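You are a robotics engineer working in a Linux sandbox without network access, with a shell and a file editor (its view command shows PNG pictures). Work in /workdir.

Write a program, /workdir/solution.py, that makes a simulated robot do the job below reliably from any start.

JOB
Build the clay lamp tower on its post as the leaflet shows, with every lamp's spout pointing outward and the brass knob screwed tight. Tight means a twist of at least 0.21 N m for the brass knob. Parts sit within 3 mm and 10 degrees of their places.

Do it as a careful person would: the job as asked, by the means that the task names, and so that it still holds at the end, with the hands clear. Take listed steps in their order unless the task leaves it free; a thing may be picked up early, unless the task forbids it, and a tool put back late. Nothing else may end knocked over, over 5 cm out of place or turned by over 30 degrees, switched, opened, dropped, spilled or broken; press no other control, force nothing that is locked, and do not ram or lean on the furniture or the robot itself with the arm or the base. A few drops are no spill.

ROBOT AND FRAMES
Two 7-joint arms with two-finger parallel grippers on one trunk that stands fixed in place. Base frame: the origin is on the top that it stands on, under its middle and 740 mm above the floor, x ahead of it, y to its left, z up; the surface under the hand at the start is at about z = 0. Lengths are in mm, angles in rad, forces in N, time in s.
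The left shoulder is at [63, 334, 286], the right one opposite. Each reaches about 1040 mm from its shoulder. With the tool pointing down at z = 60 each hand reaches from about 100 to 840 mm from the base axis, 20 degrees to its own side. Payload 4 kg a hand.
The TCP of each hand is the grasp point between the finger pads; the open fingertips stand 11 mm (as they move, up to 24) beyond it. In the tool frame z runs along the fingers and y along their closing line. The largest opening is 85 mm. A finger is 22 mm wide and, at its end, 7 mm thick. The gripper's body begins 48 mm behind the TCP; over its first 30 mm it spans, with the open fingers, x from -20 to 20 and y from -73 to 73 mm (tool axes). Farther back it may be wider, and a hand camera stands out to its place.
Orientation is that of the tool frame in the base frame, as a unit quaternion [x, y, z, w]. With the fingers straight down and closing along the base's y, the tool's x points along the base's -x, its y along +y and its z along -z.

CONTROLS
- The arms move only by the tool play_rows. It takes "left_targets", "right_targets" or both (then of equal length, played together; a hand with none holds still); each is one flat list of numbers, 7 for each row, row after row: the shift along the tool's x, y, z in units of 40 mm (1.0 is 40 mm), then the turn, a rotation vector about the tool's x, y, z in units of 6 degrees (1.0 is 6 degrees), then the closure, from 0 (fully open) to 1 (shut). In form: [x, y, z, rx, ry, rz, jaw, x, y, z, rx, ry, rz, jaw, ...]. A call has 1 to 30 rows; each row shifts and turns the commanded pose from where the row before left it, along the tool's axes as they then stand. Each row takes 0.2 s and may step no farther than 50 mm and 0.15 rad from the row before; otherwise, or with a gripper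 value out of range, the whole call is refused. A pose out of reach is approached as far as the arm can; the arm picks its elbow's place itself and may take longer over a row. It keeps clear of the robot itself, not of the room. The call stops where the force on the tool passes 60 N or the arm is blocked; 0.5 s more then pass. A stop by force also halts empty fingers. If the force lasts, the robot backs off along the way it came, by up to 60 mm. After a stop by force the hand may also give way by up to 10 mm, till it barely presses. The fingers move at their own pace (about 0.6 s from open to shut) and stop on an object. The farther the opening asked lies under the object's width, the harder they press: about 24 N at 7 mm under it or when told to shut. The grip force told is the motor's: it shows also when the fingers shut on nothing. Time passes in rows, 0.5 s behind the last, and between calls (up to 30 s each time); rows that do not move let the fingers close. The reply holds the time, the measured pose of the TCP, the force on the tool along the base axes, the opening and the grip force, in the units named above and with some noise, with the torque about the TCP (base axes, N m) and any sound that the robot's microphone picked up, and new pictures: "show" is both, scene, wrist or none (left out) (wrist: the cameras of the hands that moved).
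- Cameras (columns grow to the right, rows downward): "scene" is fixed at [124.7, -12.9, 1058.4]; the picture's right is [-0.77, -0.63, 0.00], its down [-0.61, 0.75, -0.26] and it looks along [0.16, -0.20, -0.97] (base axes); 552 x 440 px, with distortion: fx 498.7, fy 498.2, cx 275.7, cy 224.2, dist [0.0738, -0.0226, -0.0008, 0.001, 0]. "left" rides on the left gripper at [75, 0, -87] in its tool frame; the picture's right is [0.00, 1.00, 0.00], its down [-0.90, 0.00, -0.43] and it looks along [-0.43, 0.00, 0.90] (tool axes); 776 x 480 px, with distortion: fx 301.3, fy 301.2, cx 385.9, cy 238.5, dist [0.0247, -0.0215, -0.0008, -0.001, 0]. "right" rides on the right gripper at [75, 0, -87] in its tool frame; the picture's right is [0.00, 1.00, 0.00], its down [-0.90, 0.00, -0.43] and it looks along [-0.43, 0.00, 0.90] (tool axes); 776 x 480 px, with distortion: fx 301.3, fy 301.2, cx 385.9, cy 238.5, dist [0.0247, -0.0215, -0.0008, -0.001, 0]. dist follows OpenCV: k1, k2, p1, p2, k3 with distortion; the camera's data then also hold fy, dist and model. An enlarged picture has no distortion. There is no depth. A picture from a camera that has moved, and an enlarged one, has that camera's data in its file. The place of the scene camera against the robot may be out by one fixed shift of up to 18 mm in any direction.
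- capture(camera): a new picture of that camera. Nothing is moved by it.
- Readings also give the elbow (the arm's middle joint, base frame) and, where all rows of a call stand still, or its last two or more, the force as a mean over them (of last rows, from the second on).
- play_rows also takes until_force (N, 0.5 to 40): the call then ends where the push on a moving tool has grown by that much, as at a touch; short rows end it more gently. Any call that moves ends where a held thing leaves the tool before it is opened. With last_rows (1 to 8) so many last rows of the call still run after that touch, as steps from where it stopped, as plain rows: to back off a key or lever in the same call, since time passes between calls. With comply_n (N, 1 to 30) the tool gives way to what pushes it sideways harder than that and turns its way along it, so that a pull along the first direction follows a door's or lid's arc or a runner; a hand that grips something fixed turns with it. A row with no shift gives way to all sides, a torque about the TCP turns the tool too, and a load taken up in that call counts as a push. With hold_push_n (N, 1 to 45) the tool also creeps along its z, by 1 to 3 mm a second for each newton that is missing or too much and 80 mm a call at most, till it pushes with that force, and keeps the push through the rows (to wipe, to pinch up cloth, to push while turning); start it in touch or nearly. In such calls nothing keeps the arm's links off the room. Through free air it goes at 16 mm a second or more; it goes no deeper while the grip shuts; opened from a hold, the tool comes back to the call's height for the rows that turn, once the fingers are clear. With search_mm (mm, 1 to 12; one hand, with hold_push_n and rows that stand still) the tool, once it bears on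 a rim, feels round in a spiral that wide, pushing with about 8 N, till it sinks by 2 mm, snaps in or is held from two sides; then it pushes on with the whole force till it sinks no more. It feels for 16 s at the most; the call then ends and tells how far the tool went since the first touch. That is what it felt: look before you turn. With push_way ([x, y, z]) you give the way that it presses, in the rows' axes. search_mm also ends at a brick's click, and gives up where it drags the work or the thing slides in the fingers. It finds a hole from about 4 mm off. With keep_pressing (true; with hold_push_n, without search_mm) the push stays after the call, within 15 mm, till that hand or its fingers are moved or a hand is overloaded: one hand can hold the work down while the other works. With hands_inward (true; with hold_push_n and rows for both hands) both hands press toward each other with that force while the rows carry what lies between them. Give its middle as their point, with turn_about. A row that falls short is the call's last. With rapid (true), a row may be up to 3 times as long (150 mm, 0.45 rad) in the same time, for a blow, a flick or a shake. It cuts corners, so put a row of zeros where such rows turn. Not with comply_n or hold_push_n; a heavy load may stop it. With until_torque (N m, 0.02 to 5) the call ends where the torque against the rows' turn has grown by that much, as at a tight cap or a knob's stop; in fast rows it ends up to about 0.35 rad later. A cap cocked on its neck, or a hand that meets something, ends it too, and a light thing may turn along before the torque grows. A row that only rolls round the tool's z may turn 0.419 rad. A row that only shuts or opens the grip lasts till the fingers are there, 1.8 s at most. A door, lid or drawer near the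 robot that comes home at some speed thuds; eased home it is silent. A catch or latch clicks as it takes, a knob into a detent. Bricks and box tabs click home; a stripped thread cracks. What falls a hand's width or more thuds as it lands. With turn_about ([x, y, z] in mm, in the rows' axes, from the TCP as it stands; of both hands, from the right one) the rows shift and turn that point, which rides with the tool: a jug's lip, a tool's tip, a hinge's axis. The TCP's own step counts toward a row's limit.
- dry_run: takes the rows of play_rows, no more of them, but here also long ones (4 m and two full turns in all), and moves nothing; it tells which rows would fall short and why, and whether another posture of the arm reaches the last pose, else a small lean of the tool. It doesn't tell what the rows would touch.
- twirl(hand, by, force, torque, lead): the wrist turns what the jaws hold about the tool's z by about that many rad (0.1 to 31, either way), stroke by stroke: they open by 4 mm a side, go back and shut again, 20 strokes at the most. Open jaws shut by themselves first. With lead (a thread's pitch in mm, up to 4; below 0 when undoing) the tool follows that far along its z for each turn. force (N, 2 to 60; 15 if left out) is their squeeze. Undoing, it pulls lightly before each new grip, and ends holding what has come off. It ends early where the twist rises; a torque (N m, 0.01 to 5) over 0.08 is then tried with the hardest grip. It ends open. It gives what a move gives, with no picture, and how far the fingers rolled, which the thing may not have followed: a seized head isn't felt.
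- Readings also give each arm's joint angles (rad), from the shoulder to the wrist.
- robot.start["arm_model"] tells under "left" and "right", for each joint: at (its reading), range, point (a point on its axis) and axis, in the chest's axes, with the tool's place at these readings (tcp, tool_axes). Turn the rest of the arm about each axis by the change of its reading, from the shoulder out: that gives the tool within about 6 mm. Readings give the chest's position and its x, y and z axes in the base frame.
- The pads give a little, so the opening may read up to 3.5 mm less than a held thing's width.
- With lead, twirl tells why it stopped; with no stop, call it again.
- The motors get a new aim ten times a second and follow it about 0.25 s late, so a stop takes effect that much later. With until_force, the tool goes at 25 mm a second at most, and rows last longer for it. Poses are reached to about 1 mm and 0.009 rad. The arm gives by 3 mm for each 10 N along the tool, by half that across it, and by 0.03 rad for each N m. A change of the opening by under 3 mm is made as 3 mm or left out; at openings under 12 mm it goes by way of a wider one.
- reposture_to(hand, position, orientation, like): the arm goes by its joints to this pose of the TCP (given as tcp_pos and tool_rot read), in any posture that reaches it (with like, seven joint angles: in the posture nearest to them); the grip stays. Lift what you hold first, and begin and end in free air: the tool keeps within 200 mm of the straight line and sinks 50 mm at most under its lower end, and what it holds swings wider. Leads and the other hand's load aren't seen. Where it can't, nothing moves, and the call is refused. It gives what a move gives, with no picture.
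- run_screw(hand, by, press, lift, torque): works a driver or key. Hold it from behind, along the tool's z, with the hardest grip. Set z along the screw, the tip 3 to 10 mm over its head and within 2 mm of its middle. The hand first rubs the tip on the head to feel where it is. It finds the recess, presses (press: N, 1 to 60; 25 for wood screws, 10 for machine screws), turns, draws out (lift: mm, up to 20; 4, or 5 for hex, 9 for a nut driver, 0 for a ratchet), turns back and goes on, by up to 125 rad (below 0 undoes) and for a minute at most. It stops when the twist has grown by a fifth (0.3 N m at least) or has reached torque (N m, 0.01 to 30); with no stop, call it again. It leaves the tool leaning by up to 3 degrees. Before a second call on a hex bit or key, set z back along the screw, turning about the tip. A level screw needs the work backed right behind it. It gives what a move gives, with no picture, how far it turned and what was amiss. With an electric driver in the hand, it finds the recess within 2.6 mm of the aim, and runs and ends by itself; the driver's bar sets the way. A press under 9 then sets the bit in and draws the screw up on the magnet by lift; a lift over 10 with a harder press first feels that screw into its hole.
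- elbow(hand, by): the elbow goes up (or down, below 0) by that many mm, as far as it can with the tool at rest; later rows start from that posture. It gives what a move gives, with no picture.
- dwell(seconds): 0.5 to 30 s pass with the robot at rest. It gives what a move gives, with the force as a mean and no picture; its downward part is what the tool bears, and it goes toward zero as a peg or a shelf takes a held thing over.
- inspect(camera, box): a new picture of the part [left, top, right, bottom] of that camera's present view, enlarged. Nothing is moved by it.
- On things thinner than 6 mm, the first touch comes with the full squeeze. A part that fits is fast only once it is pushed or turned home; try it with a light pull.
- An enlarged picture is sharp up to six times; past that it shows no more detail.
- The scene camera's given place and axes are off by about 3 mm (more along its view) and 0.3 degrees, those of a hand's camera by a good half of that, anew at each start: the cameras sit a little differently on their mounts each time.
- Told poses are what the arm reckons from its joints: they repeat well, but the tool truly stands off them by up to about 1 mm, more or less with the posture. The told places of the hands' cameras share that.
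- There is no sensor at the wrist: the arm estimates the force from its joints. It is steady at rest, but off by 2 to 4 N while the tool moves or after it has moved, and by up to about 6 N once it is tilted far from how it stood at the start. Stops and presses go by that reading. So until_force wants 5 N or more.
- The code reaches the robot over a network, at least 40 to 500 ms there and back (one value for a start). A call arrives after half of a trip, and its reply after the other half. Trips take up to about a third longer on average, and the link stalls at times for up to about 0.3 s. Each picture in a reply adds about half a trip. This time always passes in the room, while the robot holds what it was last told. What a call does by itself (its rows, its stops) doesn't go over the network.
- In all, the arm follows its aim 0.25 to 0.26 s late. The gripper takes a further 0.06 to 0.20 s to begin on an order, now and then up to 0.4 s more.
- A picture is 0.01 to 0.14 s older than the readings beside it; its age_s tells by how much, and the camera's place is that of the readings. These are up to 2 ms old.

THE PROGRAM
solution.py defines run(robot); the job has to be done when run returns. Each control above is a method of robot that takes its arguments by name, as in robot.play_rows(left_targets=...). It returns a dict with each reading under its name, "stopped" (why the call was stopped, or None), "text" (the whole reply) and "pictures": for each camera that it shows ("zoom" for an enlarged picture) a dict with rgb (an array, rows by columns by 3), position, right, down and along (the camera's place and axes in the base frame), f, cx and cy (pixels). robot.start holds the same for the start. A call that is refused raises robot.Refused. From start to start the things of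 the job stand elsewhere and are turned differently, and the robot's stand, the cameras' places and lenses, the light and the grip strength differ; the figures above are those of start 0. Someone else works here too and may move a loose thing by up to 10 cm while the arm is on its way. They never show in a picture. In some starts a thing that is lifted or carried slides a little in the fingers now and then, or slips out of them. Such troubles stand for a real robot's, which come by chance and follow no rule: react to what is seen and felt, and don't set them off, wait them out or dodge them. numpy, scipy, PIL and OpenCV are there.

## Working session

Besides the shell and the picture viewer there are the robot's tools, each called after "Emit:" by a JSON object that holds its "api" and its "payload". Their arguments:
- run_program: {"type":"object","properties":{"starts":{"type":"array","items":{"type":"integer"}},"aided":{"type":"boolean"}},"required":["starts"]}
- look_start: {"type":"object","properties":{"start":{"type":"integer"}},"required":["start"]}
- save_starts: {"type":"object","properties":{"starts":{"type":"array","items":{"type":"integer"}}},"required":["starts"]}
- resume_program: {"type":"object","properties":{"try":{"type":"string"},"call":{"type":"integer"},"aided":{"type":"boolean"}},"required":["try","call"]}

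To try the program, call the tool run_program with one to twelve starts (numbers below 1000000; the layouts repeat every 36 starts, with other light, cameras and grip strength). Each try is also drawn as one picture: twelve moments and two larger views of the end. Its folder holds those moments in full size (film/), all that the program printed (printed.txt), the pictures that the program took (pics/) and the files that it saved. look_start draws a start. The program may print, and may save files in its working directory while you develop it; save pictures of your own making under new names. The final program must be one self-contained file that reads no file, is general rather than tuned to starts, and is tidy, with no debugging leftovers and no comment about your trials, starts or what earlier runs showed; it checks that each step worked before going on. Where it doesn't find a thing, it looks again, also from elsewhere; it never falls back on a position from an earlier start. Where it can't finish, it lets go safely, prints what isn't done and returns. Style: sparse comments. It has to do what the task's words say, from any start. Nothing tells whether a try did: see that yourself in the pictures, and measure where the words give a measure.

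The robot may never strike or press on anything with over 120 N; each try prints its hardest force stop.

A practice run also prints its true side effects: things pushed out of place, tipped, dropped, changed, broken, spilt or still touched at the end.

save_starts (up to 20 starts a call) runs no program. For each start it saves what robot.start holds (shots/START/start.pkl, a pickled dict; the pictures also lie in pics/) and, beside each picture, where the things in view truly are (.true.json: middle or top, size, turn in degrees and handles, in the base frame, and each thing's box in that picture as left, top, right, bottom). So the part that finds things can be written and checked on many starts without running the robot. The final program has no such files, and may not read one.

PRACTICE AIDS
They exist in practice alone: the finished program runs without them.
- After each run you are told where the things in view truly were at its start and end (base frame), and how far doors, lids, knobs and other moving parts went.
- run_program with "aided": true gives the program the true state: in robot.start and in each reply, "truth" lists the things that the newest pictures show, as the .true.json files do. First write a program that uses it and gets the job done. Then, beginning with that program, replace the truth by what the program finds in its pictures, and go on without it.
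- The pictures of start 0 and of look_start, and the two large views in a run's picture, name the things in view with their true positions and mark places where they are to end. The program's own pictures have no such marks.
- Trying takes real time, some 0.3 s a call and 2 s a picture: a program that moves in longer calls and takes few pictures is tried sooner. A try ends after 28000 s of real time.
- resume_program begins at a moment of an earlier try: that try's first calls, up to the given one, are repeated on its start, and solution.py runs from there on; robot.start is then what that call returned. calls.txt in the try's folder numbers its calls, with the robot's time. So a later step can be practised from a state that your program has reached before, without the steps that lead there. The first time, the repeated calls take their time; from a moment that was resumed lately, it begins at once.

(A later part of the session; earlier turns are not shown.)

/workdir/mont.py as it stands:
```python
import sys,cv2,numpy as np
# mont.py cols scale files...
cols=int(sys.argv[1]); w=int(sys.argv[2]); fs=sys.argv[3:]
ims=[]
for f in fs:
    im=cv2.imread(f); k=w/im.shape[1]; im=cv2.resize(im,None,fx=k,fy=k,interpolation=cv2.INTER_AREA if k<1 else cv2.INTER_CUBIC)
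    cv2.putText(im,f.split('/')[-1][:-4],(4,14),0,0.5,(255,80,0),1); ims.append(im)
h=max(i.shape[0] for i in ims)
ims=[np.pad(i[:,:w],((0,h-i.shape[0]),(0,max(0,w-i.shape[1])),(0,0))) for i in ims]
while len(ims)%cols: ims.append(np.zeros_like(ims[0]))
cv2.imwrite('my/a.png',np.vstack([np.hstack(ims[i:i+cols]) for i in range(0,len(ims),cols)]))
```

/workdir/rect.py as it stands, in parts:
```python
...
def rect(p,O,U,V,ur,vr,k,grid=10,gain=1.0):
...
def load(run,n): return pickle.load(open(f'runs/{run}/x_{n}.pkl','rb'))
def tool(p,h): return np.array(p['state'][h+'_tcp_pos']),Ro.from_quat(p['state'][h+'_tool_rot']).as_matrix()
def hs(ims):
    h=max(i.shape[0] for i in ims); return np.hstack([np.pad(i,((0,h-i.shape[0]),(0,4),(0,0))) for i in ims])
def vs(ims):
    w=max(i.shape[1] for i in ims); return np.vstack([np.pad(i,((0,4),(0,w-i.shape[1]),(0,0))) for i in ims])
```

```bash
cd /workdir; R=runs/007_start3; grep -vE "^left_|^chest|elbow|joint angles|tool_rot|mean force" $R/printed.txt | cut -c1-190; ls $R; python3 mont.py 5 400 $R/x_knob_top.png $R/x_knob_held.png $R/x_knob_b.png $R/x_knob_c.png $R/x_short.png $R/x_k0.png $R/x_k1.png $R/x_k2.png $R/x_k3.png $(ls $R/x_k?.png | tail -1)
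```

```text
left n 3 err [ 0.1 -0.1 -0.1] [ 0.11 -0.23  0.  ] q [0.719, 0.487, 0.037, 0.983, -0.016, 1.669, 2.452] F [0.1, -1.1, 0.5] op 85.1 None t 1.2
right n 1 err [-0.9 -0.5 -0.1] [-0.11  0.    0.  ] q [0.785, 0.367, 1.569, 1.655, -0.37, 1.492, -2.327] F [0.1, -2.1, -2.1] op 85.1 None t 2.0
repost left [ 0.3 -0.3 -0.4] [0.143, 0.248, 0.0, 2.086, -1.182, 1.072, -0.951] 12.7
repost right [-0.1  0.1 -0.4] [-0.67, 0.14, -0.262, 1.74, 0.037, 1.269, -0.127] 19.9
left n 6 err [ 0.  -0.1 -0.5] [ 0.29 -0.3   0.04] q [0.267, 0.738, -0.127, 2.189, -1.737, 0.738, -0.265] F [1.1, -2.1, 1.6] op 85.1 None t 21.9
left n 6 err [-0.2  0.1  0.1] [-0.18  0.09  0.02] q [-0.019, 0.333, -0.106, 2.162, -1.33, 1.141, -0.717] F [0.8, -2.6, 3.4] op 85.1 None t 24.4
right n 5 err [-0.1 -0.4 -0.2] [ 0.08 -0.14  0.13] q [-0.799, 0.368, -0.159, 2.028, 0.082, 0.754, 0.066] F [0.0, 1.0, -1.1] op 50.5 None t 26.2
[ 343. -555.   33.]
right n 2 err [ 0.3  0.  -0.9] [-0.03 -0.11  0.13] q [-0.775, 0.475, -0.133, 2.089, 0.108, 0.586, 0.04] F [0.8, -0.1, -1.7] op 50.2 None t 27.4
right n 3 err [ 0.5  0.1 -0.7] [ 0.08 -0.14  0.13] q [-0.745, 0.602, -0.096, 2.129, 0.133, 0.419, 0.019] F [-0.3, 0.3, -1.9] op 50.2 None t 28.9
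grip right 0.7411764705882353 30.0 31.7 30.6
right n 6 err [-0.3  0.6  0.2] [-0.03 -0.11  0.13] q [-0.827, 0.178, -0.18, 1.789, 0.033, 1.18, 0.11] F [0.2, 0.2, -2.2] op 30.0 None t 32.8
right n 15 err [ 0.6  0.5 -1.5] [-0.   -0.16 -0.  ] q [-0.208, 0.26, -0.82, 1.761, 0.204, 1.21, 0.902] F [-0.4, -0.4, -2.5] op 30.0 None t 36.4
right n 8 err [ 0.3  0.  -0.8] [ 0.04 -0.09 -0.07] q [-1.045, 0.6, -1.018, 2.089, -0.681, 0.949, 2.135] F [1.5, -1.0, -3.4] op 30.0 None t 38.9
right n 8 err [ 1.2  0.2 -0.1] [-0.   -0.32  0.16] q [-0.202, 0.26, -0.817, 1.756, 0.206, 1.216, 0.897] F [-0.6, -0.9, -4.1] op 30.0 None t 41.4
right n 2 err [ 0.1  0.1 -1.2] [ 0.08 -0.08  0.16] q [-0.164, 0.323, -0.787, 1.869, 0.262, 1.058, 0.841] F [1.8, -0.7, -3.0] op 30.0 None t 42.5
right n 1 err [-0.1  0.  -0.7] [ 0.24 -0.08  0.16] q [-0.166, 0.323, -0.787, 1.869, 0.26, 1.059, 0.841] F [2.2, -0.5, -2.9] op 30.0 None t 43.3
right n 1 err [-0.5  0.  -0.7] [ 0.24 -0.08  0.16] q [-0.166, 0.323, -0.787, 1.869, 0.26, 1.059, 0.841] F [2.2, -0.7, -2.9] op 30.0 None t 44.1
right n 1 err [ 0.4 -0.4 -1. ] [ 0.24 -0.08  0.16] q [-0.166, 0.325, -0.787, 1.868, 0.262, 1.058, 0.843] F [1.7, -1.6, -2.0] op 30.0 None t 44.9
right n 1 err [ 0.  -0.4 -1. ] [ 0.24 -0.08  0.16] q [-0.166, 0.325, -0.787, 1.868, 0.262, 1.058, 0.843] F [1.6, -1.3, -2.0] op 30.0 None t 45.8
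right n 1 err [-0.3 -0.3 -1. ] [ 0.24 -0.08  0.16] q [-0.166, 0.325, -0.787, 1.868, 0.262, 1.058, 0.843] F [1.7, -1.5, -1.8] op 30.0 None t 46.6
right n 1 err [ 0.  -0.4 -1. ] [ 0.24 -0.08  0.16] q [-0.166, 0.325, -0.787, 1.868, 0.262, 1.058, 0.843] F [1.5, -1.5, -1.9] op 30.0 None t 47.4
right n 1 err [ 0.3 -0.4 -1. ] [ 0.24 -0.08  0.16] q [-0.166, 0.325, -0.787, 1.868, 0.262, 1.058, 0.843] F [1.7, -1.4, -2.0] op 30.0 None t 48.2
right n 1 err [ 0.6 -0.4 -1. ] [ 0.24 -0.08  0.16] q [-0.166, 0.325, -0.787, 1.868, 0.262, 1.058, 0.843] F [1.8, -1.3, -2.1] op 30.0 None t 49.0
right n 1 err [-0.2  0.2 -0.6] [ 0.08 -0.08  0.16] q [-0.166, 0.323, -0.787, 1.869, 0.26, 1.059, 0.841] F [0.0, -2.1, -2.1] op 30.0 None t 49.9
right n 1 err [ 0.2  0.2 -0.9] [ 0.24 -0.08  0.16] q [-0.166, 0.323, -0.787, 1.869, 0.262, 1.059, 0.841] F [0.4, -2.0, -2.3] op 30.0 None t 50.7
left n 2 err [-0.1  0.1 -0.2] [ 0.14 -0.09 -0.09] q [0.068, 0.515, -0.155, 2.211, -1.527, 1.018, -0.475] F [1.0, -1.6, 2.3] op 85.1 None t 51.7
right n 7 err [-0.1  0.  -1.4] [ 0.24 -0.08  0.16] q [-0.152, 0.344, -0.775, 1.899, 0.281, 1.014, 0.822] F [0.4, 1.9, -5.1] op 30.0 stopped in row 7 (right hand): the force on the tool chang
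time: 54.4
right_tcp_pos: [385.9, -172.0, 208.6]
right_wrist_force: [0.4, 1.9, -5.1]
right_torque: [-0.29, 0.04, 0.21]
right_opening: 30.0
right_finger_force: 31.4
right joints allow a turn about the tool's z of: [4.189, -3.316]
stopped in row 7 (right hand): the force on the tool changed by as much as was asked; the commanded pose now lies on the row's line, as far along as the tool got
time: 119.2
right_tcp_pos: [385.3, -172.2, 205.9]
right_wrist_force: [-0.8, -0.1, -1.5]
right_torque: [-0.16, -0.09, 0.1]
right_opening: 44.8
right_finger_force: 0.1
fingers rolled: 16.406
strokes: 6
time: 179.3
right_tcp_pos: [385.0, -172.6, 204.4]
right_wrist_force: [0.8, -0.6, -1.9]
right_torque: [-0.14, 0.1, 0.02]
right_opening: 44.8
right_finger_force: 0.1
fingers rolled: 12.741
strokes: 5
time: 232.6
right_tcp_pos: [385.9, -172.1, 203.3]
right_wrist_force: [1.2, -0.8, -1.4]
right_torque: [0.04, 0.28, 0.23]
right_opening: 44.8
right_finger_force: 0.0
fingers rolled: 8.308
strokes: 5
stopped: the twist at the wrist rose to the torque asked for
calls.txt
film
film.png
log.pkl
pics
printed.txt
solution.py
x_foot.pkl
x_foot.png
x_foot_w.pkl
x_foot_w.png
x_k0.pkl
x_k0.png
x_k1.pkl
x_k1.png
x_k2.pkl
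x_k2.png
x_k3.pkl
x_k3.png
x_k4.pkl
x_k4.png
x_knob_b.pkl
x_knob_b.png
x_knob_c.pkl
x_knob_c.png
x_knob_held.pkl
x_knob_held.png
x_knob_top.pkl
x_knob_top.png
x_short.pkl
x_short.png
```

View /workdir/my/a.png

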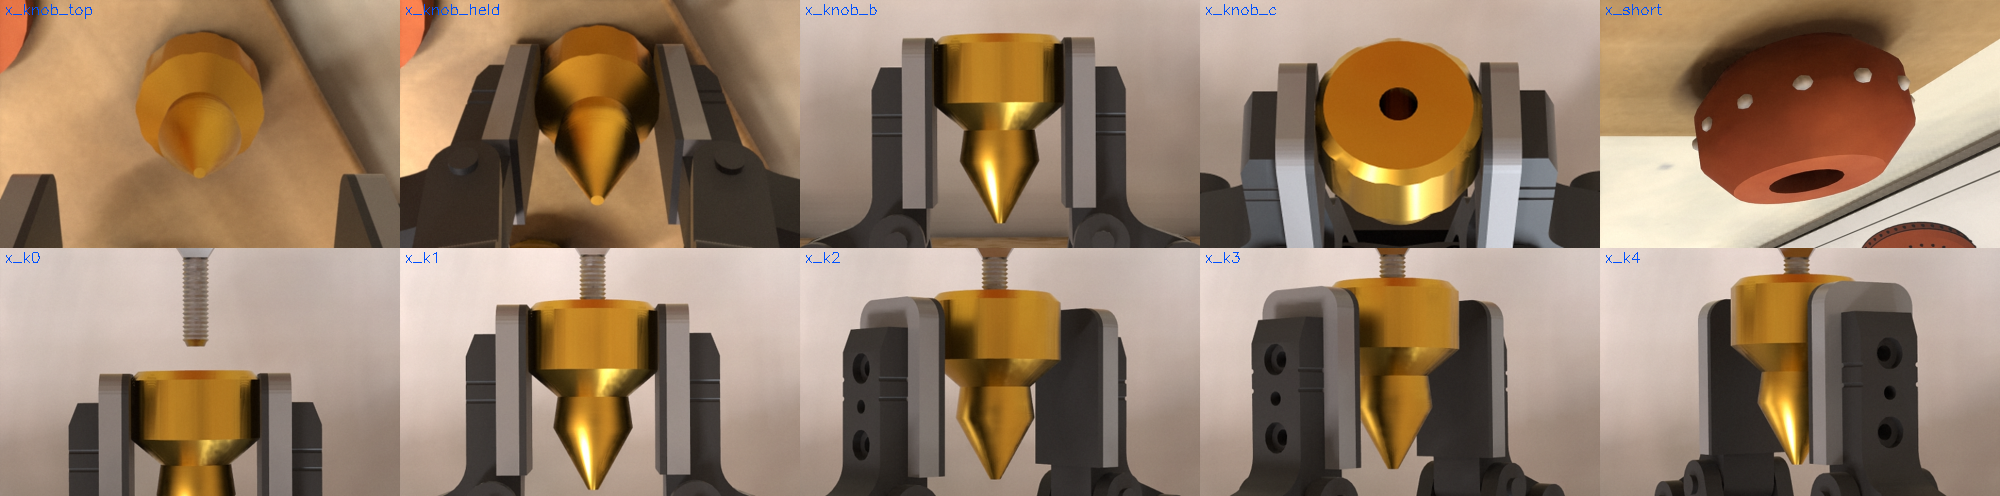

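```bash
cd /workdir; python3 -c "
from rect import *
o=[]
p=load('007_start3','knob_b'); P,R=tool(p,'right'); print(p['position']-P)
o.append(rect(p,P,R[:,1],-R[:,2],(-20,20),(-28,20),13,2,1.2))
p=load('007_start3','knob_c'); P,R=tool(p,'right')
o.append(rect(p,P+R[:,2]*25,R[:,1],R[:,0],(-17,17),(-17,17),14,2,1.2))
p=load('007_start3','short'); C=np.array([480,-43,12.]); d=C-p['position']; print(d); d[2]=0; d/=np.linalg.norm(d)
o.append(rect(p,C,[d[1],-d[0],0],[0,0,1],(-24,24),(-10,38),10,2,1.2))
p=load('007_start3','foot_w'); C=np.array([386,-172,0.]); print(C-p['position'])
a=rect(p,C,[1,0,0],[0,0,1],(-85,85),(-30,70),5,5,1.2)
p=load('007_start3','foot')
b=rect(p,C,[1,0,0],[0,0,1],(-70,10),(-15,55),8,5,1.2)
cv2.imwrite('my/a.png',vs([hs(o),hs([a,b])]))
"
cat > dev/kin_test.py <<'E'
import pickle,numpy as np
from scipy.spatial.transform import Rotation as Ro
np.set_printoptions(precision=3,suppress=True,linewidth=160)
st=pickle.load(open('shots/3/start.pkl','rb'))
def fk(m,q):
    R=np.eye(3);t=np.zeros(3);A=[];P=[]
    for i in range(7):
        a=np.array(m['axis'][i]);a/=np.linalg.norm(a);p=np.array(m['point'][i])
        A.append(R@a);P.append(R@p+t)
        Q=Ro.from_rotvec(a*(q[i]-m['at'][i])).as_matrix()
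        t=t+R@(p-Q@p);R=R@Q
    return R@m['tcp']+t+st['chest position'],R@np.array(m['tool_axes']).T,np.array(A),np.array(P)+st['chest position']
for h in('left','right'):
    p,R,A,P=fk(st['arm_model'][h],np.zeros(7)); print(h,p,'\n',R,'\n',np.hstack([A,P]))
for h,q0,p0,R0,p1,R1,n,q1 in pickle.load(open('runs/007_start3/log.pkl','rb')):
    m=st['arm_model'][h];q=np.array(q0);rv=Ro.from_matrix(R0.T@R1).as_rotvec()
    if np.abs(np.array(q1)-q0).max()<.05: continue
    for s in np.linspace(0,1,41):
        pt=p0+(p1-p0)*s;Rt=R0@Ro.from_rotvec(rv*s).as_matrix()
        for k in range(2):
            p,R,A,P=fk(m,q);J=np.vstack([np.cross(A,p-P).T/1000,A.T])
            q=q+np.linalg.pinv(J)@np.r_[(pt-p)/1000,Ro.from_matrix(Rt@R.T).as_rotvec()]
    print(h,np.array(q1)-q0,q-q1,fk(m,q1)[0]-p1)
E
python3 dev/kin_test.py
```

```text
[ -1.4 310.9  -3.1]
[  93.8 -125.8  -81.5]
[-2.000e-01 -2.548e+02 -9.330e+01]
left [  59.964  328.581 1330.295] 
 [[-1.  0.  0.]
 [-0. -1.  0.]
 [ 0.  0.  1.]] 
 [[   0.       0.      -1.      60.     330.     157.4  ]
 [  -0.       1.       0.      60.004  335.404  285.7  ]
 [  -0.       0.       1.      59.971  341.756  496.061]
 [  -0.       1.      -0.      59.996  335.398  706.473]
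 [  -0.       0.       1.      59.917  328.965  914.892]
 [  -0.       1.      -0.      59.963  328.803 1020.795]
 [   0.       0.       1.      59.945  328.636 1188.195]]
right [  60.055 -328.618 1330.466] 
 [[-1. -0.  0.]
 [ 0. -1. -0.]
 [ 0. -0.  1.]] 
 [[   0.       0.       1.      60.    -330.     157.4  ]
 [   0.       1.       0.      59.935 -335.375  285.7  ]
 [  -0.      -0.      -1.      59.961 -341.726  496.096]
 [   0.       1.       0.      59.934 -335.334  706.541]
 [  -0.      -0.      -1.      59.926 -328.965  915.01 ]
 [   0.       1.       0.      59.964 -328.732 1020.966]
 [  -0.       0.      -1.      59.993 -328.624 1188.466]]
left [ 0.04  -0.316 -0.028  0.414  0.031 -0.101 -0.044] [ 0.009  0.002  0.018 -0.005 -0.01   0.006  0.006] [ 0.158  0.256 -0.415]
left [ 0.124  0.49  -0.127  0.103 -0.555 -0.334  0.686] [ 0.037 -0.008  0.046  0.002 -0.003  0.023 -0.01 ] [-0.162 -0.057 -0.273]
left [-0.286 -0.405  0.021 -0.027  0.407  0.403 -0.452] [ 0.006  0.002  0.007 -0.002  0.003  0.007 -0.001] [ 0.916  0.342 -0.078]
right [-0.129  0.228  0.103  0.288  0.045 -0.515  0.193] [-0.015  0.    -0.02   0.001  0.012 -0.002 -0.011] [-0.035  0.198 -0.148]
right [ 0.024  0.107  0.026  0.061  0.026 -0.168 -0.026] [-0.003 -0.003 -0.004  0.001  0.004  0.001 -0.001] [ 0.249  0.339 -1.104]
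right [ 0.03   0.127  0.037  0.04   0.025 -0.167 -0.021] [-0.003 -0.003 -0.003  0.003  0.005 -0.002 -0.003] [ 0.318  0.26  -0.853]
right [-0.083 -0.422 -0.084 -0.342 -0.1    0.761  0.093] [ 0.01  -0.001  0.013  0.001 -0.001 -0.004  0.006] [-0.22   0.841  0.307]
right [ 0.619  0.082 -0.64  -0.028  0.171  0.03   0.792] [ 0.008 -0.008  0.016  0.001 -0.011 -0.     0.012] [ 0.719 -0.014 -1.326]
right [-0.837  0.34  -0.198  0.328 -0.885 -0.261  1.233] [ 0.008 -0.011  0.019  0.003 -0.017  0.011  0.014] [ 0.531 -0.144 -0.582]
right [ 0.843 -0.34   0.201 -0.333  0.887  0.267 -1.238] [-0.016 -0.003 -0.013  0.005 -0.004 -0.004  0.007] [ 1.042  0.321 -0.063]
right [ 0.038  0.063  0.03   0.113  0.056 -0.158 -0.056] [-0.008 -0.003 -0.007  0.002 -0.001 -0.001  0.004] [ 0.429  0.347 -0.825]
left [ 0.087  0.182 -0.049  0.047 -0.197 -0.125  0.241] [ 0.004 -0.005  0.003  0.001 -0.001 -0.002 -0.   ] [ 0.238  0.083 -0.58 ]
```

View /workdir/my/a.png

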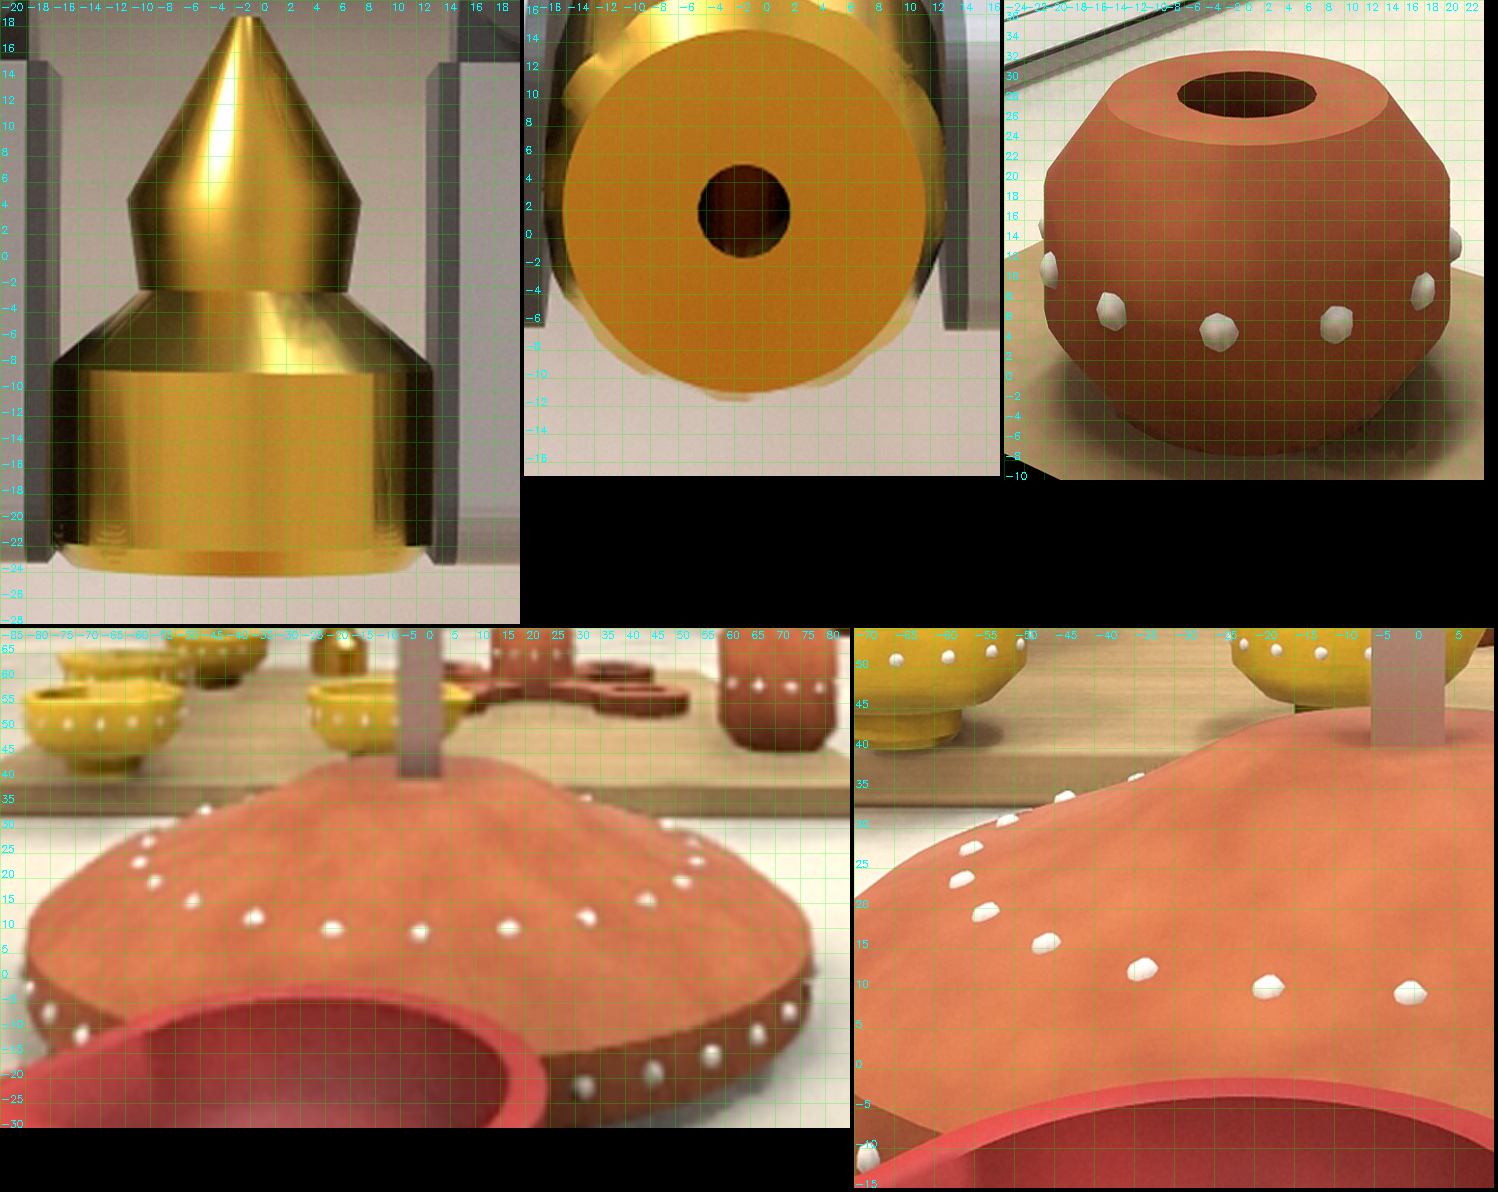

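```bash
cd /workdir; mkdir -p src
cat > src/10_geom.py <<'E'
"""Builds the clay lamp tower: beads, tiers and lamps in the leaflet's order, then the brass knob."""
import cv2
import numpy as np
from scipy.spatial.transform import Rotation

rad = np.radians
UP = np.array([0.0, 0.0, 1.0])


class Trouble(Exception):
    """A step did not work."""


# ---------------------------------------------------------------- poses

def unit(v):
    return v / np.maximum(np.linalg.norm(v, axis=-1, keepdims=True), 1e-9)


def turn(vector):
    vector = np.asarray(vector, float)
    return Rotation.from_rotvec(vector.reshape(-1, 3)).as_matrix().reshape(vector.shape + (3,))


def turn_of(matrix):
    return Rotation.from_matrix(matrix.reshape(-1, 3, 3)).as_rotvec().reshape(matrix.shape[:-1])


def spin(angle):
    return turn(np.multiply.outer(angle, UP))


def pose(position=(0, 0, 0), axes=np.eye(3)):
    position = np.asarray(position, float)
    out = np.zeros(np.broadcast_shapes(position.shape[:-1], axes.shape[:-2]) + (4, 4))
    out[..., :3, :3], out[..., :3, 3], out[..., 3, 3] = axes, position, 1
    return out


def apply(frame, points):
    return points @ np.swapaxes(frame[..., :3, :3], -1, -2) + frame[..., None, :3, 3]


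def shifted(frame, by):
    out = np.array(frame)
    out[..., :3, 3] += by
    return out


def heading(frame):
    return np.arctan2(frame[..., 1, 0] - frame[..., 0, 1], frame[..., 0, 0] + frame[..., 1, 1])


def tilt(frame):
    return np.arccos(np.clip(frame[..., 2, 2], -1, 1))


def wrap(angle, period=2 * np.pi):
    return (angle + period / 2) % period - period / 2


def apart(a, b):
    return np.linalg.norm(a[..., :3, 3] - b[..., :3, 3], axis=-1)


def tool_axes(toward, lean=0.0):
    """Fingers down with the camera on the side `toward`; a positive lean points them that way."""
    return spin(toward) @ turn(np.multiply.outer(lean, [0, -1, 0])) @ np.diag([1.0, -1.0, -1.0])


def between(a, b, count):
    """`count` poses on the straight way from a (left out) to b."""
    share = np.linspace(0, 1, count + 1)[1:, None]
    a, b = a[..., None, :, :], b[..., None, :, :]
    vector = turn_of(np.swapaxes(a[..., :3, :3], -1, -2) @ b[..., :3, :3])
    return pose(a[..., :3, 3] + share * (b[..., :3, 3] - a[..., :3, 3]), a[..., :3, :3] @ turn(share * vector))

E
cat > src/20_arm.py <<'E'

# ---------------------------------------------------------------- arms

WRIST = 310.0
FULL_OPENING = 85.0


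class Arm:
    """One arm: its kinematics, its commanded pose and its latest readings."""

    def __init__(self, robot, hand):
        self.robot, self.hand, self.side = robot, hand, 1 if hand == "left" else -1
        model, chest = robot.start["arm_model"][hand], np.array(robot.start["chest position"])
        self.rest, self.limits = np.array(model["at"]), np.array(model["range"])
        self.points, self.axes = np.array(model["point"]) + chest, unit(np.array(model["axis"]))
        self.tool = pose(model["tcp"] + chest, Rotation.from_matrix(np.array(model["tool_axes"]).T).as_matrix())
        self.skew = np.cross(self.axes[:, None, :], -np.eye(3))
        self.base = self.points[0, :2]
        self.read(robot.start)
        self.aim, self.jaw = self.at, FULL_OPENING

    def read(self, reply):
        value = lambda name: np.array(reply[f"{self.hand}_{name}"], float)
        self.at = pose(value("tcp_pos"), Rotation.from_quat(value("tool_rot")).as_matrix())
        self.joints, self.force, self.torque = value("joint angles"), value("wrist_force"), value("torque")
        self.opening, self.squeeze = float(value("opening")), float(value("finger_force"))
        return reply

    def forward(self, joints):
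        """Tool poses, joint axes and joint points for a batch of joint angles."""
        angle = (joints - self.rest)[:, :, None, None]
        turns = np.eye(3) + np.sin(angle) * self.skew + (1 - np.cos(angle)) * (self.skew @ self.skew)
        links = pose(self.points - (turns @ self.points[:, :, None])[..., 0], turns)
        for i in range(1, 7):
            links[:, i] = links[:, i - 1] @ links[:, i]
        axes = (links[..., :3, :3] @ self.axes[:, :, None])[..., 0]
        points = (links[..., :3, :3] @ self.points[:, :, None])[..., 0] + links[..., :3, 3]
        return links[:, 6] @ self.tool, axes, points

    def follow(self, joints, paths):
        """Joint angles, joint points and misses along a batch of paths, by least joint motion."""
        joints = np.broadcast_to(joints, (len(paths), 7))
        tool, axes, points = self.forward(joints)
        angles, places, misses = [], [], []
        for goal in np.swapaxes(paths, 0, 1):
            for _ in range(2):
                jacobian = np.concatenate([np.cross(axes, tool[:, None, :3, 3] - points) / 1000, axes], 2)
                twist = np.cross(tool[:, :3, :3], goal[:, :3, :3], axis=1).sum(2) / 2
                error = np.concatenate([(goal[:, :3, 3] - tool[:, :3, 3]) / 1000, twist], 1)
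                normal = np.swapaxes(jacobian, 1, 2) @ jacobian + 1e-5 * np.eye(6)
                joints = joints + np.clip((jacobian @ np.linalg.solve(normal, error[..., None]))[..., 0], -0.4, 0.4)
                tool, axes, points = self.forward(joints)
            angles.append(joints)
            places.append(points)
            misses.append(apart(tool, goal))
        return np.stack(angles, 1), np.stack(places, 1), np.stack(misses, 1)

    def swing(self, a, b, long_way, count):
        """A way through free air: the wrist goes round the arm's base while the tool turns about the vertical."""
        share = np.linspace(0, 1, count + 1)[1:]
        ends = [f[..., :2, 3] - WRIST * f[..., :2, 2] - self.base for f in (a, b)]
        reach = [np.linalg.norm(e, axis=-1)[..., None] for e in ends]
        bearing = [np.arctan2(e[..., 1], e[..., 0])[..., None] for e in ends]
        roll = heading(b[..., :3, :3] @ np.swapaxes(a[..., :3, :3], -1, -2))
        unrolled = pose(b[..., :3, 3], spin(-roll) @ b[..., :3, :3])
        roll = roll - 2 * np.pi * np.sign(roll) * long_way
        path = between(a, unrolled, count)
        path[..., :3, :3] = spin(roll[..., None] * share) @ path[..., :3, :3]
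        radius, angle = (v[0] + share * (v[1] - v[0]) for v in (reach, bearing))
        wrist = self.base + radius[..., None] * np.stack([np.cos(angle), np.sin(angle)], -1)
        path[..., :2, 3] = wrist + WRIST * path[..., :2, 2]
        return path

    def rows(self, path):
        path = np.concatenate([self.aim[None], path])
        steps = np.linalg.inv(path[:-1]) @ path[1:]
        closure = np.full(len(steps), np.clip(1 - self.jaw / FULL_OPENING, 0, 1))
        return np.column_stack([steps[:, :3, 3] / 40, turn_of(steps[:, :3, :3]) / rad(6), closure])

    def paced(self, path, step):
        """The path cut into rows of at most `step` mm and a safe turn."""
        path = np.concatenate([self.aim[None], np.reshape(path, (-1, 4, 4))])
        turns = np.linalg.norm(turn_of(np.swapaxes(path[:-1, :3, :3], 1, 2) @ path[1:, :3, :3]), axis=1)
        length = np.r_[0, np.cumsum(np.maximum(apart(path[:-1], path[1:]) / step, turns / 0.14) + 1e-6)]
        marks = np.interp(np.linspace(0, length[-1], int(length[-1]) + 2)[1:], length, np.arange(len(path)))
        index = np.minimum(marks.astype(int), len(path) - 2)
        a, b, share = path[index], path[index + 1], (marks - index)[:, None]
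        vector = turn_of(np.swapaxes(a[:, :3, :3], 1, 2) @ b[:, :3, :3])
        return pose(a[:, :3, 3] + share * (b[:, :3, 3] - a[:, :3, 3]), a[:, :3, :3] @ turn(share * vector))

    def play(self, path, **options):
        """Plays one row for each pose of the path; tells whether all of them ran."""
        for first in range(0, len(path), 30):
            part = path[first:first + 30]
            reply = self.read(self.robot.play_rows(**{f"{self.hand}_targets": self.rows(part).ravel().tolist()}, **options))
            self.heard = reply["text"]
            if reply["stopped"]:
                self.aim = self.at
                return False
            self.aim = part[-1]
        return True

    def move(self, path, step=40.0, **options):
        return self.play(self.paced(path, step), **options)

    def set_jaw(self, opening):
        self.jaw = opening
        self.play(self.aim[None])

    def can_follow(self, path):
        path = path[np.unique(np.linspace(0, len(path) - 1, 30).round().astype(int))]
        reply = self.robot.dry_run(**{f"{self.hand}_targets": self.rows(path).ravel().tolist()})
        return "would fall short" not in reply["text"]

    def picture(self):
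        return View(self.robot.capture(camera=self.hand)["pictures"][self.hand])

E
cat > dev/e4.py <<'E'
import pickle
def View(p): return p
def go(arm,T):
    best=None
    paths=np.stack([arm.swing(arm.aim,T,w,24) for w in (0,1)])
    q,pl,miss=arm.follow(arm.joints,paths)
    m=np.minimum(q-arm.limits[:,0],arm.limits[:,1]-q).min((1,2))
    i=0 if m[0]>0.05 or m[0]>m[1] else 1
    ok=arm.move(paths[i])
    print(arm.hand,i,m.round(2),ok,(arm.at[:3,3]-T[:3,3]).round(1),(arm.joints-q[i,-1]).round(2),arm.joints)
def run(robot):
    arms=[Arm(robot,h) for h in ('left','right')]
    T=robot.start['truth']; F=[t for t in T if 'foot' in t['name']][0]['centre']
    out=[]
    def shot(a):
        r=robot.capture(camera=a.hand); p=dict(r['pictures'][a.hand]); p['truth']=r['truth']; p['hand']=a.hand; p['tool']=a.at; out.append(p)
    for a in arms: a.move(shifted(a.aim,[0,0,340-a.aim[2,3]]))
    for a in sorted(arms,key=lambda a:-a.side*a.at[1,3]):
        go(a,pose([430,a.side*290,340],tool_axes(np.pi,0.05)))
        shot(a)
    for a in sorted(arms,key=lambda a:-a.side*F[1]):
        y=F[1]+a.side*250
        go(a,pose([F[0]+60,y,290],tool_axes(np.pi,0.0))); shot(a)
    for a in arms:
        y=F[1]+a.side*250
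        s=np.sign(a.joints[6])*a.side
        go(a,pose([F[0],y-s*40,290],tool_axes(-s*np.pi/2,0.1))); shot(a)
        go(a,pose([F[0]-10,y,290],tool_axes(0,0.0))); shot(a)
    for p in out: p['rgb']=None
    pickle.dump(out,open('survey.pkl','wb'))
E
cat src/10_geom.py src/20_arm.py dev/e4.py > solution.py; python3 - <<'E'
import pickle,numpy as np,sys
sys.path.insert(0,'.')
from solution import *
class R: start=pickle.load(open('shots/3/start.pkl','rb'))
for h in('left','right'):
    a=Arm(R,h); print(a.forward(a.joints[None])[0][0]-a.at)
    for az in (np.pi/2,-np.pi/2):
        P=a.swing(a.aim,pose([400,a.side*200,300],tool_axes(az,0.1)),0,24)
        q,pl,m=a.follow(a.joints,P[None]); print(h,az,a.joints,q[0,-1].round(2),m.max(),len(a.paced(P,40)))
E
```

```text
[[ 1.28951372e-06 -4.59705916e-04  7.27233982e-04  5.69645269e-01]
 [-4.59484549e-04 -1.07108728e-06  3.05133928e-04  4.45618655e-01]
 [-7.27982287e-04  3.03344304e-04  3.10988037e-07  2.22728550e-01]
 [ 0.00000000e+00  0.00000000e+00  0.00000000e+00  0.00000000e+00]]
left 1.5707963267948966 [ 0.679  0.803  0.065  0.569 -0.047  1.77   2.496] [ 0.26  0.19 -0.21  1.68  0.13  1.32  4.2 ] 0.004684189702637915 12
left -1.5707963267948966 [ 0.679  0.803  0.065  0.569 -0.047  1.77   2.496] [ 0.61  0.13  0.37  1.76 -0.15  1.24  1.38] 0.005748080835213813 12
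[[ 1.47497473e-06 -4.65094754e-04 -1.65337054e-03 -5.92062123e-01]
 [-4.64855513e-04 -1.18569478e-07 -1.45080307e-04  8.17392762e-03]
 [ 1.65343782e-03 -1.44311515e-04  1.37734217e-06 -4.67047150e-01]
 [ 0.00000000e+00  0.00000000e+00  0.00000000e+00  0.00000000e+00]]
right 1.5707963267948966 [ 0.824  0.394  1.566  1.651 -0.394  1.496 -2.368] [ 1.23  0.94  2.07  1.77 -0.89  1.91 -3.92] 0.00015104688110668967 12
right -1.5707963267948966 [ 0.824  0.394  1.566  1.651 -0.394  1.496 -2.368] [ 1.33  0.29  1.16  1.71 -0.17  1.33 -1.71] 0.00015568527516885387 12
```

Emit:
{"api": "run_program", "payload": {"starts": [0,5,8,15,16,22,24,28,31,33,34,35], "aided": true}}

```text
start 0: the program ran to its end; ended at 47 s after 20 calls; force stops 0; side effects: none; picture: runs/008_start0/film.png
truly, at the start (base frame, mm): lamp tower foot middle [398.0, -190.0, 97.0], turned -90.0 degrees; short bead middle [454.0, -75.0, 26.0], turned -5.0 degrees; wide tier middle [433.0, 95.0, 28.0], turned -45.0 degrees; red oil lamp middle [232.0, -76.0, 13.0], turned -97.0 degrees; red oil lamp middle [284.0, 41.0, 25.0], turned -110.0 degrees; red oil lamp middle [288.0, 120.0, 25.0], turned -60.0 degrees; red oil lamp middle [379.0, -44.0, 25.0], turned -100.0 degrees; tall bead middle [561.0, -485.0, 20.0], turned -93.0 degrees; narrow tier middle [433.0, -475.0, 28.0], turned -90.0 degrees; yellow oil lamp middle [234.0, -374.0, 15.0], turned -50.0 degrees; yellow oil lamp middle [379.0, -323.0, 25.0], turned 70.0 degrees; yellow oil lamp middle [469.0, -316.0, 25.0], turned -26.0 degrees; yellow oil lamp middle [272.0, -529.0, 25.0], turned -112.0 degrees; brass knob middle [367.0, -565.0, 27.0], turned 115.0 degrees; leaflet middle [675.0, -164.0, 133.0], turned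 -90.0 degrees; narrow tier board middle [388.0, -440.0, 6.0], turned -90.0 degrees
truly, at the end (base frame, mm): lamp tower foot middle [398.0, -190.0, 97.0], turned -90.0 degrees; short bead middle [454.0, -75.0, 26.0], turned -5.0 degrees; wide tier middle [433.0, 95.0, 28.0], turned -45.0 degrees; red oil lamp middle [232.0, -76.0, 13.0], turned -97.0 degrees; red oil lamp middle [284.0, 41.0, 25.0], turned -110.0 degrees; red oil lamp middle [288.0, 120.0, 25.0], turned -60.0 degrees; red oil lamp middle [379.0, -44.0, 25.0], turned -100.0 degrees; tall bead middle [561.0, -485.0, 20.0], turned -93.0 degrees; narrow tier middle [433.0, -475.0, 28.0], turned -90.0 degrees; yellow oil lamp middle [234.0, -374.0, 15.0], turned -50.0 degrees; yellow oil lamp middle [379.0, -323.0, 25.0], turned 70.0 degrees; yellow oil lamp middle [469.0, -316.0, 25.0], turned -26.0 degrees; yellow oil lamp middle [272.0, -529.0, 25.0], turned -112.0 degrees; brass knob middle [367.0, -565.0, 27.0], turned 115.0 degrees; narrow tier board middle [388.0, -440.0, 6.0], turned -90.0 degrees; wide tier board middle [388.0, 60.0, 6.0], turned -90.0 degrees
right 1 [-0.02  0.1 ] True [ 0.2 -0.1  0.3] [-0.02 -0.   -0.02  0.    0.   -0.   -0.  ] [-0.236  0.208 -0.421  1.538  0.075  1.459  2.953]
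left 0 [0.07 0.06] True [ 0.3 -1.2 -0.3] [-0.02  0.   -0.03  0.    0.   -0.   -0.01] [-0.157  0.202 -0.321  1.539  0.052  1.459  2.971]
right 1 [-0.27  0.34] True [ 1.   0.7 -0.2] [ 0. -0. -0.  0. -0. -0. -0.] [ 0.19   0.293  0.614  1.614 -0.175  1.288 -2.69 ]
left 0 [ 0.1  -0.43] True [ 0.4  0.2 -0.4] [ 0.01 -0.    0.01  0.   -0.01 -0.    0.01] [ 0.349  0.459 -0.389  1.356  0.171  1.36   2.403]
left 0 [ 0.68 -3.35] True [-0.1 -0.1 -0.2] [-0.02 -0.   -0.02  0.    0.01 -0.   -0.01] [ 0.593  0.333 -0.133  1.518 -0.033  1.225  0.864]
left 0 [ 0.76 -2.06] True [-1.2 -0.4  0.4] [ 0.02 -0.    0.02  0.   -0.01 -0.    0.  ] [ 0.831  0.293  0.194  1.567 -0.061  1.286 -0.632]
right 0 [ 0.43 -3.59] True [ 1.   0.4 -0.7] [-0.  0. -0.  0. -0. -0.  0.] [ 0.007  0.148  0.407  1.772  0.035  1.196 -1.185]
right 0 [ 0.73 -2.74] True [0.4 0.3 0.2] [-0.01  0.   -0.01 -0.   -0.    0.    0.  ] [-0.122  0.117  0.232  1.794 -0.031  1.237  0.363]

start 5: the program ran to its end; ended at 27 s after 18 calls; force stops 0; side effects: none; picture: runs/008_start5/film.png
truly, at the start (base frame, mm): lamp tower foot middle [324.0, 197.0, 97.0], turned -177.0 degrees; short bead middle [388.0, 355.0, 26.0], turned -90.0 degrees; wide tier middle [333.0, 495.0, 28.0], turned -45.0 degrees; red oil lamp middle [189.0, 359.0, 25.0], turned -75.0 degrees; red oil lamp middle [184.0, 441.0, 25.0], turned -110.0 degrees; red oil lamp middle [147.0, 569.0, 25.0], turned -121.0 degrees; red oil lamp middle [279.0, 356.0, 25.0], turned -100.0 degrees; tall bead middle [199.0, -19.0, 35.0], turned 99.0 degrees; narrow tier middle [406.0, -117.0, 28.0], turned -89.0 degrees; yellow oil lamp middle [211.0, 62.0, 25.0], turned 0.0 degrees; yellow oil lamp middle [396.0, -9.0, 25.0], turned -106.0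 degrees; yellow oil lamp middle [180.0, -111.0, 25.0], turned 166.0 degrees; yellow oil lamp middle [284.0, -101.0, 25.0], turned 142.0 degrees; brass knob middle [140.0, -198.0, 15.0], turned -92.0 degrees; narrow tier board middle [288.0, -40.0, 6.0], turned -90.0 degrees; leaflet middle [558.0, 210.0, 133.0], turned -90.0 degrees
truly, at the end (base frame, mm): lamp tower foot middle [324.0, 197.0, 97.0], turned -177.0 degrees; short bead middle [388.0, 355.0, 26.0], turned -90.0 degrees; wide tier middle [333.0, 495.0, 28.0], turned -45.0 degrees; red oil lamp middle [189.0, 359.0, 25.0], turned -75.0 degrees; red oil lamp middle [184.0, 441.0, 25.0], turned -110.0 degrees; red oil lamp middle [147.0, 569.0, 25.0], turned -121.0 degrees; red oil lamp middle [279.0, 356.0, 25.0], turned -100.0 degrees; tall bead middle [199.0, -19.0, 35.0], turned 99.0 degrees; narrow tier middle [406.0, -117.0, 28.0], turned -89.0 degrees; yellow oil lamp middle [211.0, 62.0, 25.0], turned 0.0 degrees; yellow oil lamp middle [396.0, -9.0, 25.0], turned -106.0 degrees; yellow oil lamp middle [180.0, -111.0, 25.0], turned 166.0 degrees; yellow oil lamp middle [284.0, -101.0, 25.0], turned 142.0 degrees; brass knob middle [140.0, -198.0, 15.0], turned -92.0 degrees; narrow tier board middle [288.0, -40.0, 6.0], turned -90.0 degrees; wide tier board middle [288.0, 460.0, 6.0], turned -90.0 degrees
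left 0 [-0.12 -6.11] True [-0.1 -0.6  0. ] [ 0.4   0.03  0.51  0.01 -0.09  0.01  0.11] [ 0.756  0.216  0.824  1.569 -0.154  1.473 -3.067]
right 0 [-0.02 -5.82] True [-0.3 -0.7  0.4] [-0.07 -0.   -0.08  0.    0.01 -0.   -0.01] [ 0.169  0.18   0.089  1.552 -0.023  1.457  3.065]
left 0 [ 0.02 -4.74] True [ 1.  -1.4  0.4] [-0.01 -0.   -0.02 -0.    0.01  0.   -0.01] [ 0.459  0.14   0.923  1.815 -0.115  1.243 -2.644]
right 0 [ 0.02 -5.19] True [0.1 0.2 0.1] [-0.02  0.   -0.04 -0.01  0.02  0.01 -0.01] [ 0.613  0.309 -0.129  1.546  0.045  1.293  2.398]
left 0 [ 0.48 -4.47] True [ 1.1 -1.   0.7] [-0.03  0.01 -0.04 -0.01 -0.    0.    0.  ] [ 0.374 -0.033  0.801  1.944  0.127  1.183 -1.185]
left 0 [ 0.55 -2.84] True [0.1 0.3 0.5] [ 0.05 -0.01  0.04 -0.    0.01  0.   -0.01] [ 0.55  -0.103  0.916  1.977  0.086  1.227  0.33 ]
right 0 [ 0.72 -3.55] True [ 0.1  0.3 -0.2] [ 0.  0.  0. -0. -0.  0.  0.] [ 0.881  0.218  0.075  1.672 -0.094  1.183  0.794]
right 0 [ 0.79 -2.26] True [-0.4  0.  -0.5] [ 0.01 -0.    0.01  0.   -0.   -0.   -0.01] [ 1.082  0.183  0.309  1.719 -0.058  1.246 -0.768]

start 8: the program ran to its end; ended at 31 s after 19 calls; force stops 0; side effects: none; picture: runs/008_start8/film.png
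truly, at the start (base frame, mm): lamp tower foot middle [215.0, 15.0, 97.0], turned -83.0 degrees; short bead middle [360.0, 89.0, 20.0], turned -176.0 degrees; wide tier middle [402.0, 354.0, 28.0], turned -170.0 degrees; red oil lamp middle [151.0, 163.0, 25.0], turned 169.0 degrees; red oil lamp middle [184.0, 241.0, 25.0], turned -110.0 degrees; red oil lamp middle [136.0, 325.0, 17.0], turned -161.0 degrees; red oil lamp middle [279.0, 156.0, 25.0], turned -100.0 degrees; tall bead middle [369.0, -119.0, 35.0], turned 138.0 degrees; narrow tier middle [400.0, -322.0, 28.0], turned -84.0 degrees; yellow oil lamp middle [154.0, -120.0, 25.0], turned -140.0 degrees; yellow oil lamp middle [150.0, -210.0, 25.0], turned 145.0 degrees; yellow oil lamp middle [188.0, -304.0, 25.0], turned -60.0 degrees; yellow oil lamp middle [279.0, -134.0, 25.0], turned -100.0 degrees; brass knob middle [171.0, -403.0, 15.0], turned -143.0 degrees; leaflet middle [560.0, -16.0, 133.0], turned -95.0 degrees; narrow tier board middle [288.0, -240.0, 6.0], turned -90.0 degrees
truly, at the end (base frame, mm): lamp tower foot middle [215.0, 15.0, 97.0], turned -83.0 degrees; short bead middle [360.0, 89.0, 20.0], turned -176.0 degrees; wide tier middle [402.0, 354.0, 28.0], turned -170.0 degrees; red oil lamp middle [151.0, 163.0, 25.0], turned 169.0 degrees; red oil lamp middle [184.0, 241.0, 25.0], turned -110.0 degrees; red oil lamp middle [136.0, 325.0, 17.0], turned -161.0 degrees; red oil lamp middle [279.0, 156.0, 25.0], turned -100.0 degrees; tall bead middle [369.0, -119.0, 35.0], turned 138.0 degrees; narrow tier middle [400.0, -322.0, 28.0], turned -84.0 degrees; yellow oil lamp middle [154.0, -120.0, 25.0], turned -140.0 degrees; yellow oil lamp middle [150.0, -210.0, 25.0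], turned 145.0 degrees; yellow oil lamp middle [188.0, -304.0, 25.0], turned -60.0 degrees; yellow oil lamp middle [279.0, -134.0, 25.0], turned -100.0 degrees; brass knob middle [171.0, -403.0, 15.0], turned -143.0 degrees; narrow tier board middle [288.0, -240.0, 6.0], turned -90.0 degrees; wide tier board middle [288.0, 260.0, 6.0], turned -90.0 degrees
left 0 [ 0.28 -0.2 ] True [-0.1  0.2 -0.4] [ 0.    0.    0.   -0.   -0.    0.    0.01] [-0.613  0.314 -0.967  1.524  0.237  1.491  2.782]
right 0 [ 0.13 -0.09] True [-0.5 -0.4  0.4] [-0.01  0.   -0.01 -0.    0.    0.   -0.  ] [-0.316  0.223 -0.527  1.532  0.103  1.468  2.925]
left 1 [-0.16 -0.1 ] True [-0.1 -0.3  0.2] [-0.21 -0.05 -0.14 -0.01 -0.05  0.02  0.09] [-0.845 -0.279 -0.845  2.049 -0.209  1.288 -3.065]
right 0 [ 0.14 -0.38] True [ 0.  -0.6  0.4] [ 0.01 -0.    0.01  0.    0.   -0.   -0.  ] [-0.272 -0.168 -0.56   2.037 -0.094  1.246  2.889]
left 0 [ 0.06 -2.82] True [-0.1  0.   0.5] [-0.04 -0.   -0.02 -0.   -0.01  0.01  0.03] [-0.361 -0.375 -0.422  2.166 -0.054  1.328 -1.587]
left 0 [ 0.35 -1.49] True [ 0.  -0.2  0.8] [-0.   -0.   -0.01 -0.    0.    0.   -0.  ] [ 0.154 -0.354 -0.166  2.176 -0.054  1.314 -0.295]
right 0 [ 0.23 -4.21] True [-0.2  0.3  0.2] [ 0.    0.   -0.   -0.    0.    0.   -0.01] [-0.614 -0.431 -0.724  2.124 -0.389  1.363  1.59 ]
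right 0 [ 0.39 -2.59] True [0.3 0.2 0.6] [ 0.    0.   -0.   -0.    0.    0.   -0.01] [-1.19  -0.761 -0.71   2.142 -0.466  1.621  0.604]

start 15: the program ran to its end; ended at 32 s after 19 calls; force stops 0; side effects: none; picture: runs/008_start15/film.png
truly, at the start (base frame, mm): lamp tower foot middle [247.0, 112.0, 97.0], turned -175.0 degrees; short bead middle [419.0, 160.0, 14.0], turned -31.0 degrees; wide tier middle [333.0, 395.0, 28.0], turned -45.0 degrees; red oil lamp middle [189.0, 259.0, 25.0], turned -75.0 degrees; red oil lamp middle [184.0, 341.0, 25.0], turned -110.0 degrees; red oil lamp middle [188.0, 420.0, 25.0], turned -60.0 degrees; red oil lamp middle [279.0, 256.0, 25.0], turned -100.0 degrees; tall bead middle [362.0, -7.0, 35.0], turned -85.0 degrees; narrow tier middle [385.0, -207.0, 28.0], turned -164.0 degrees; yellow oil lamp middle [170.0, -32.0, 25.0], turned -32.0 degrees; yellow oil lamp middle [184.0, -118.0, 25.0], turned -110.0 degrees; yellow oil lamp middle [153.0, -202.0, 25.0], turned -36.0 degrees; yellow oil lamp middle [282.0, -53.0, 25.0], turned 82.0 degrees; brass knob middle [154.0, -274.0, 27.0], turned -96.0 degrees; leaflet middle [576.0, 149.0, 133.0], turned -92.0 degrees; wide tier board middle [288.0, 360.0, 6.0], turned -90.0 degrees
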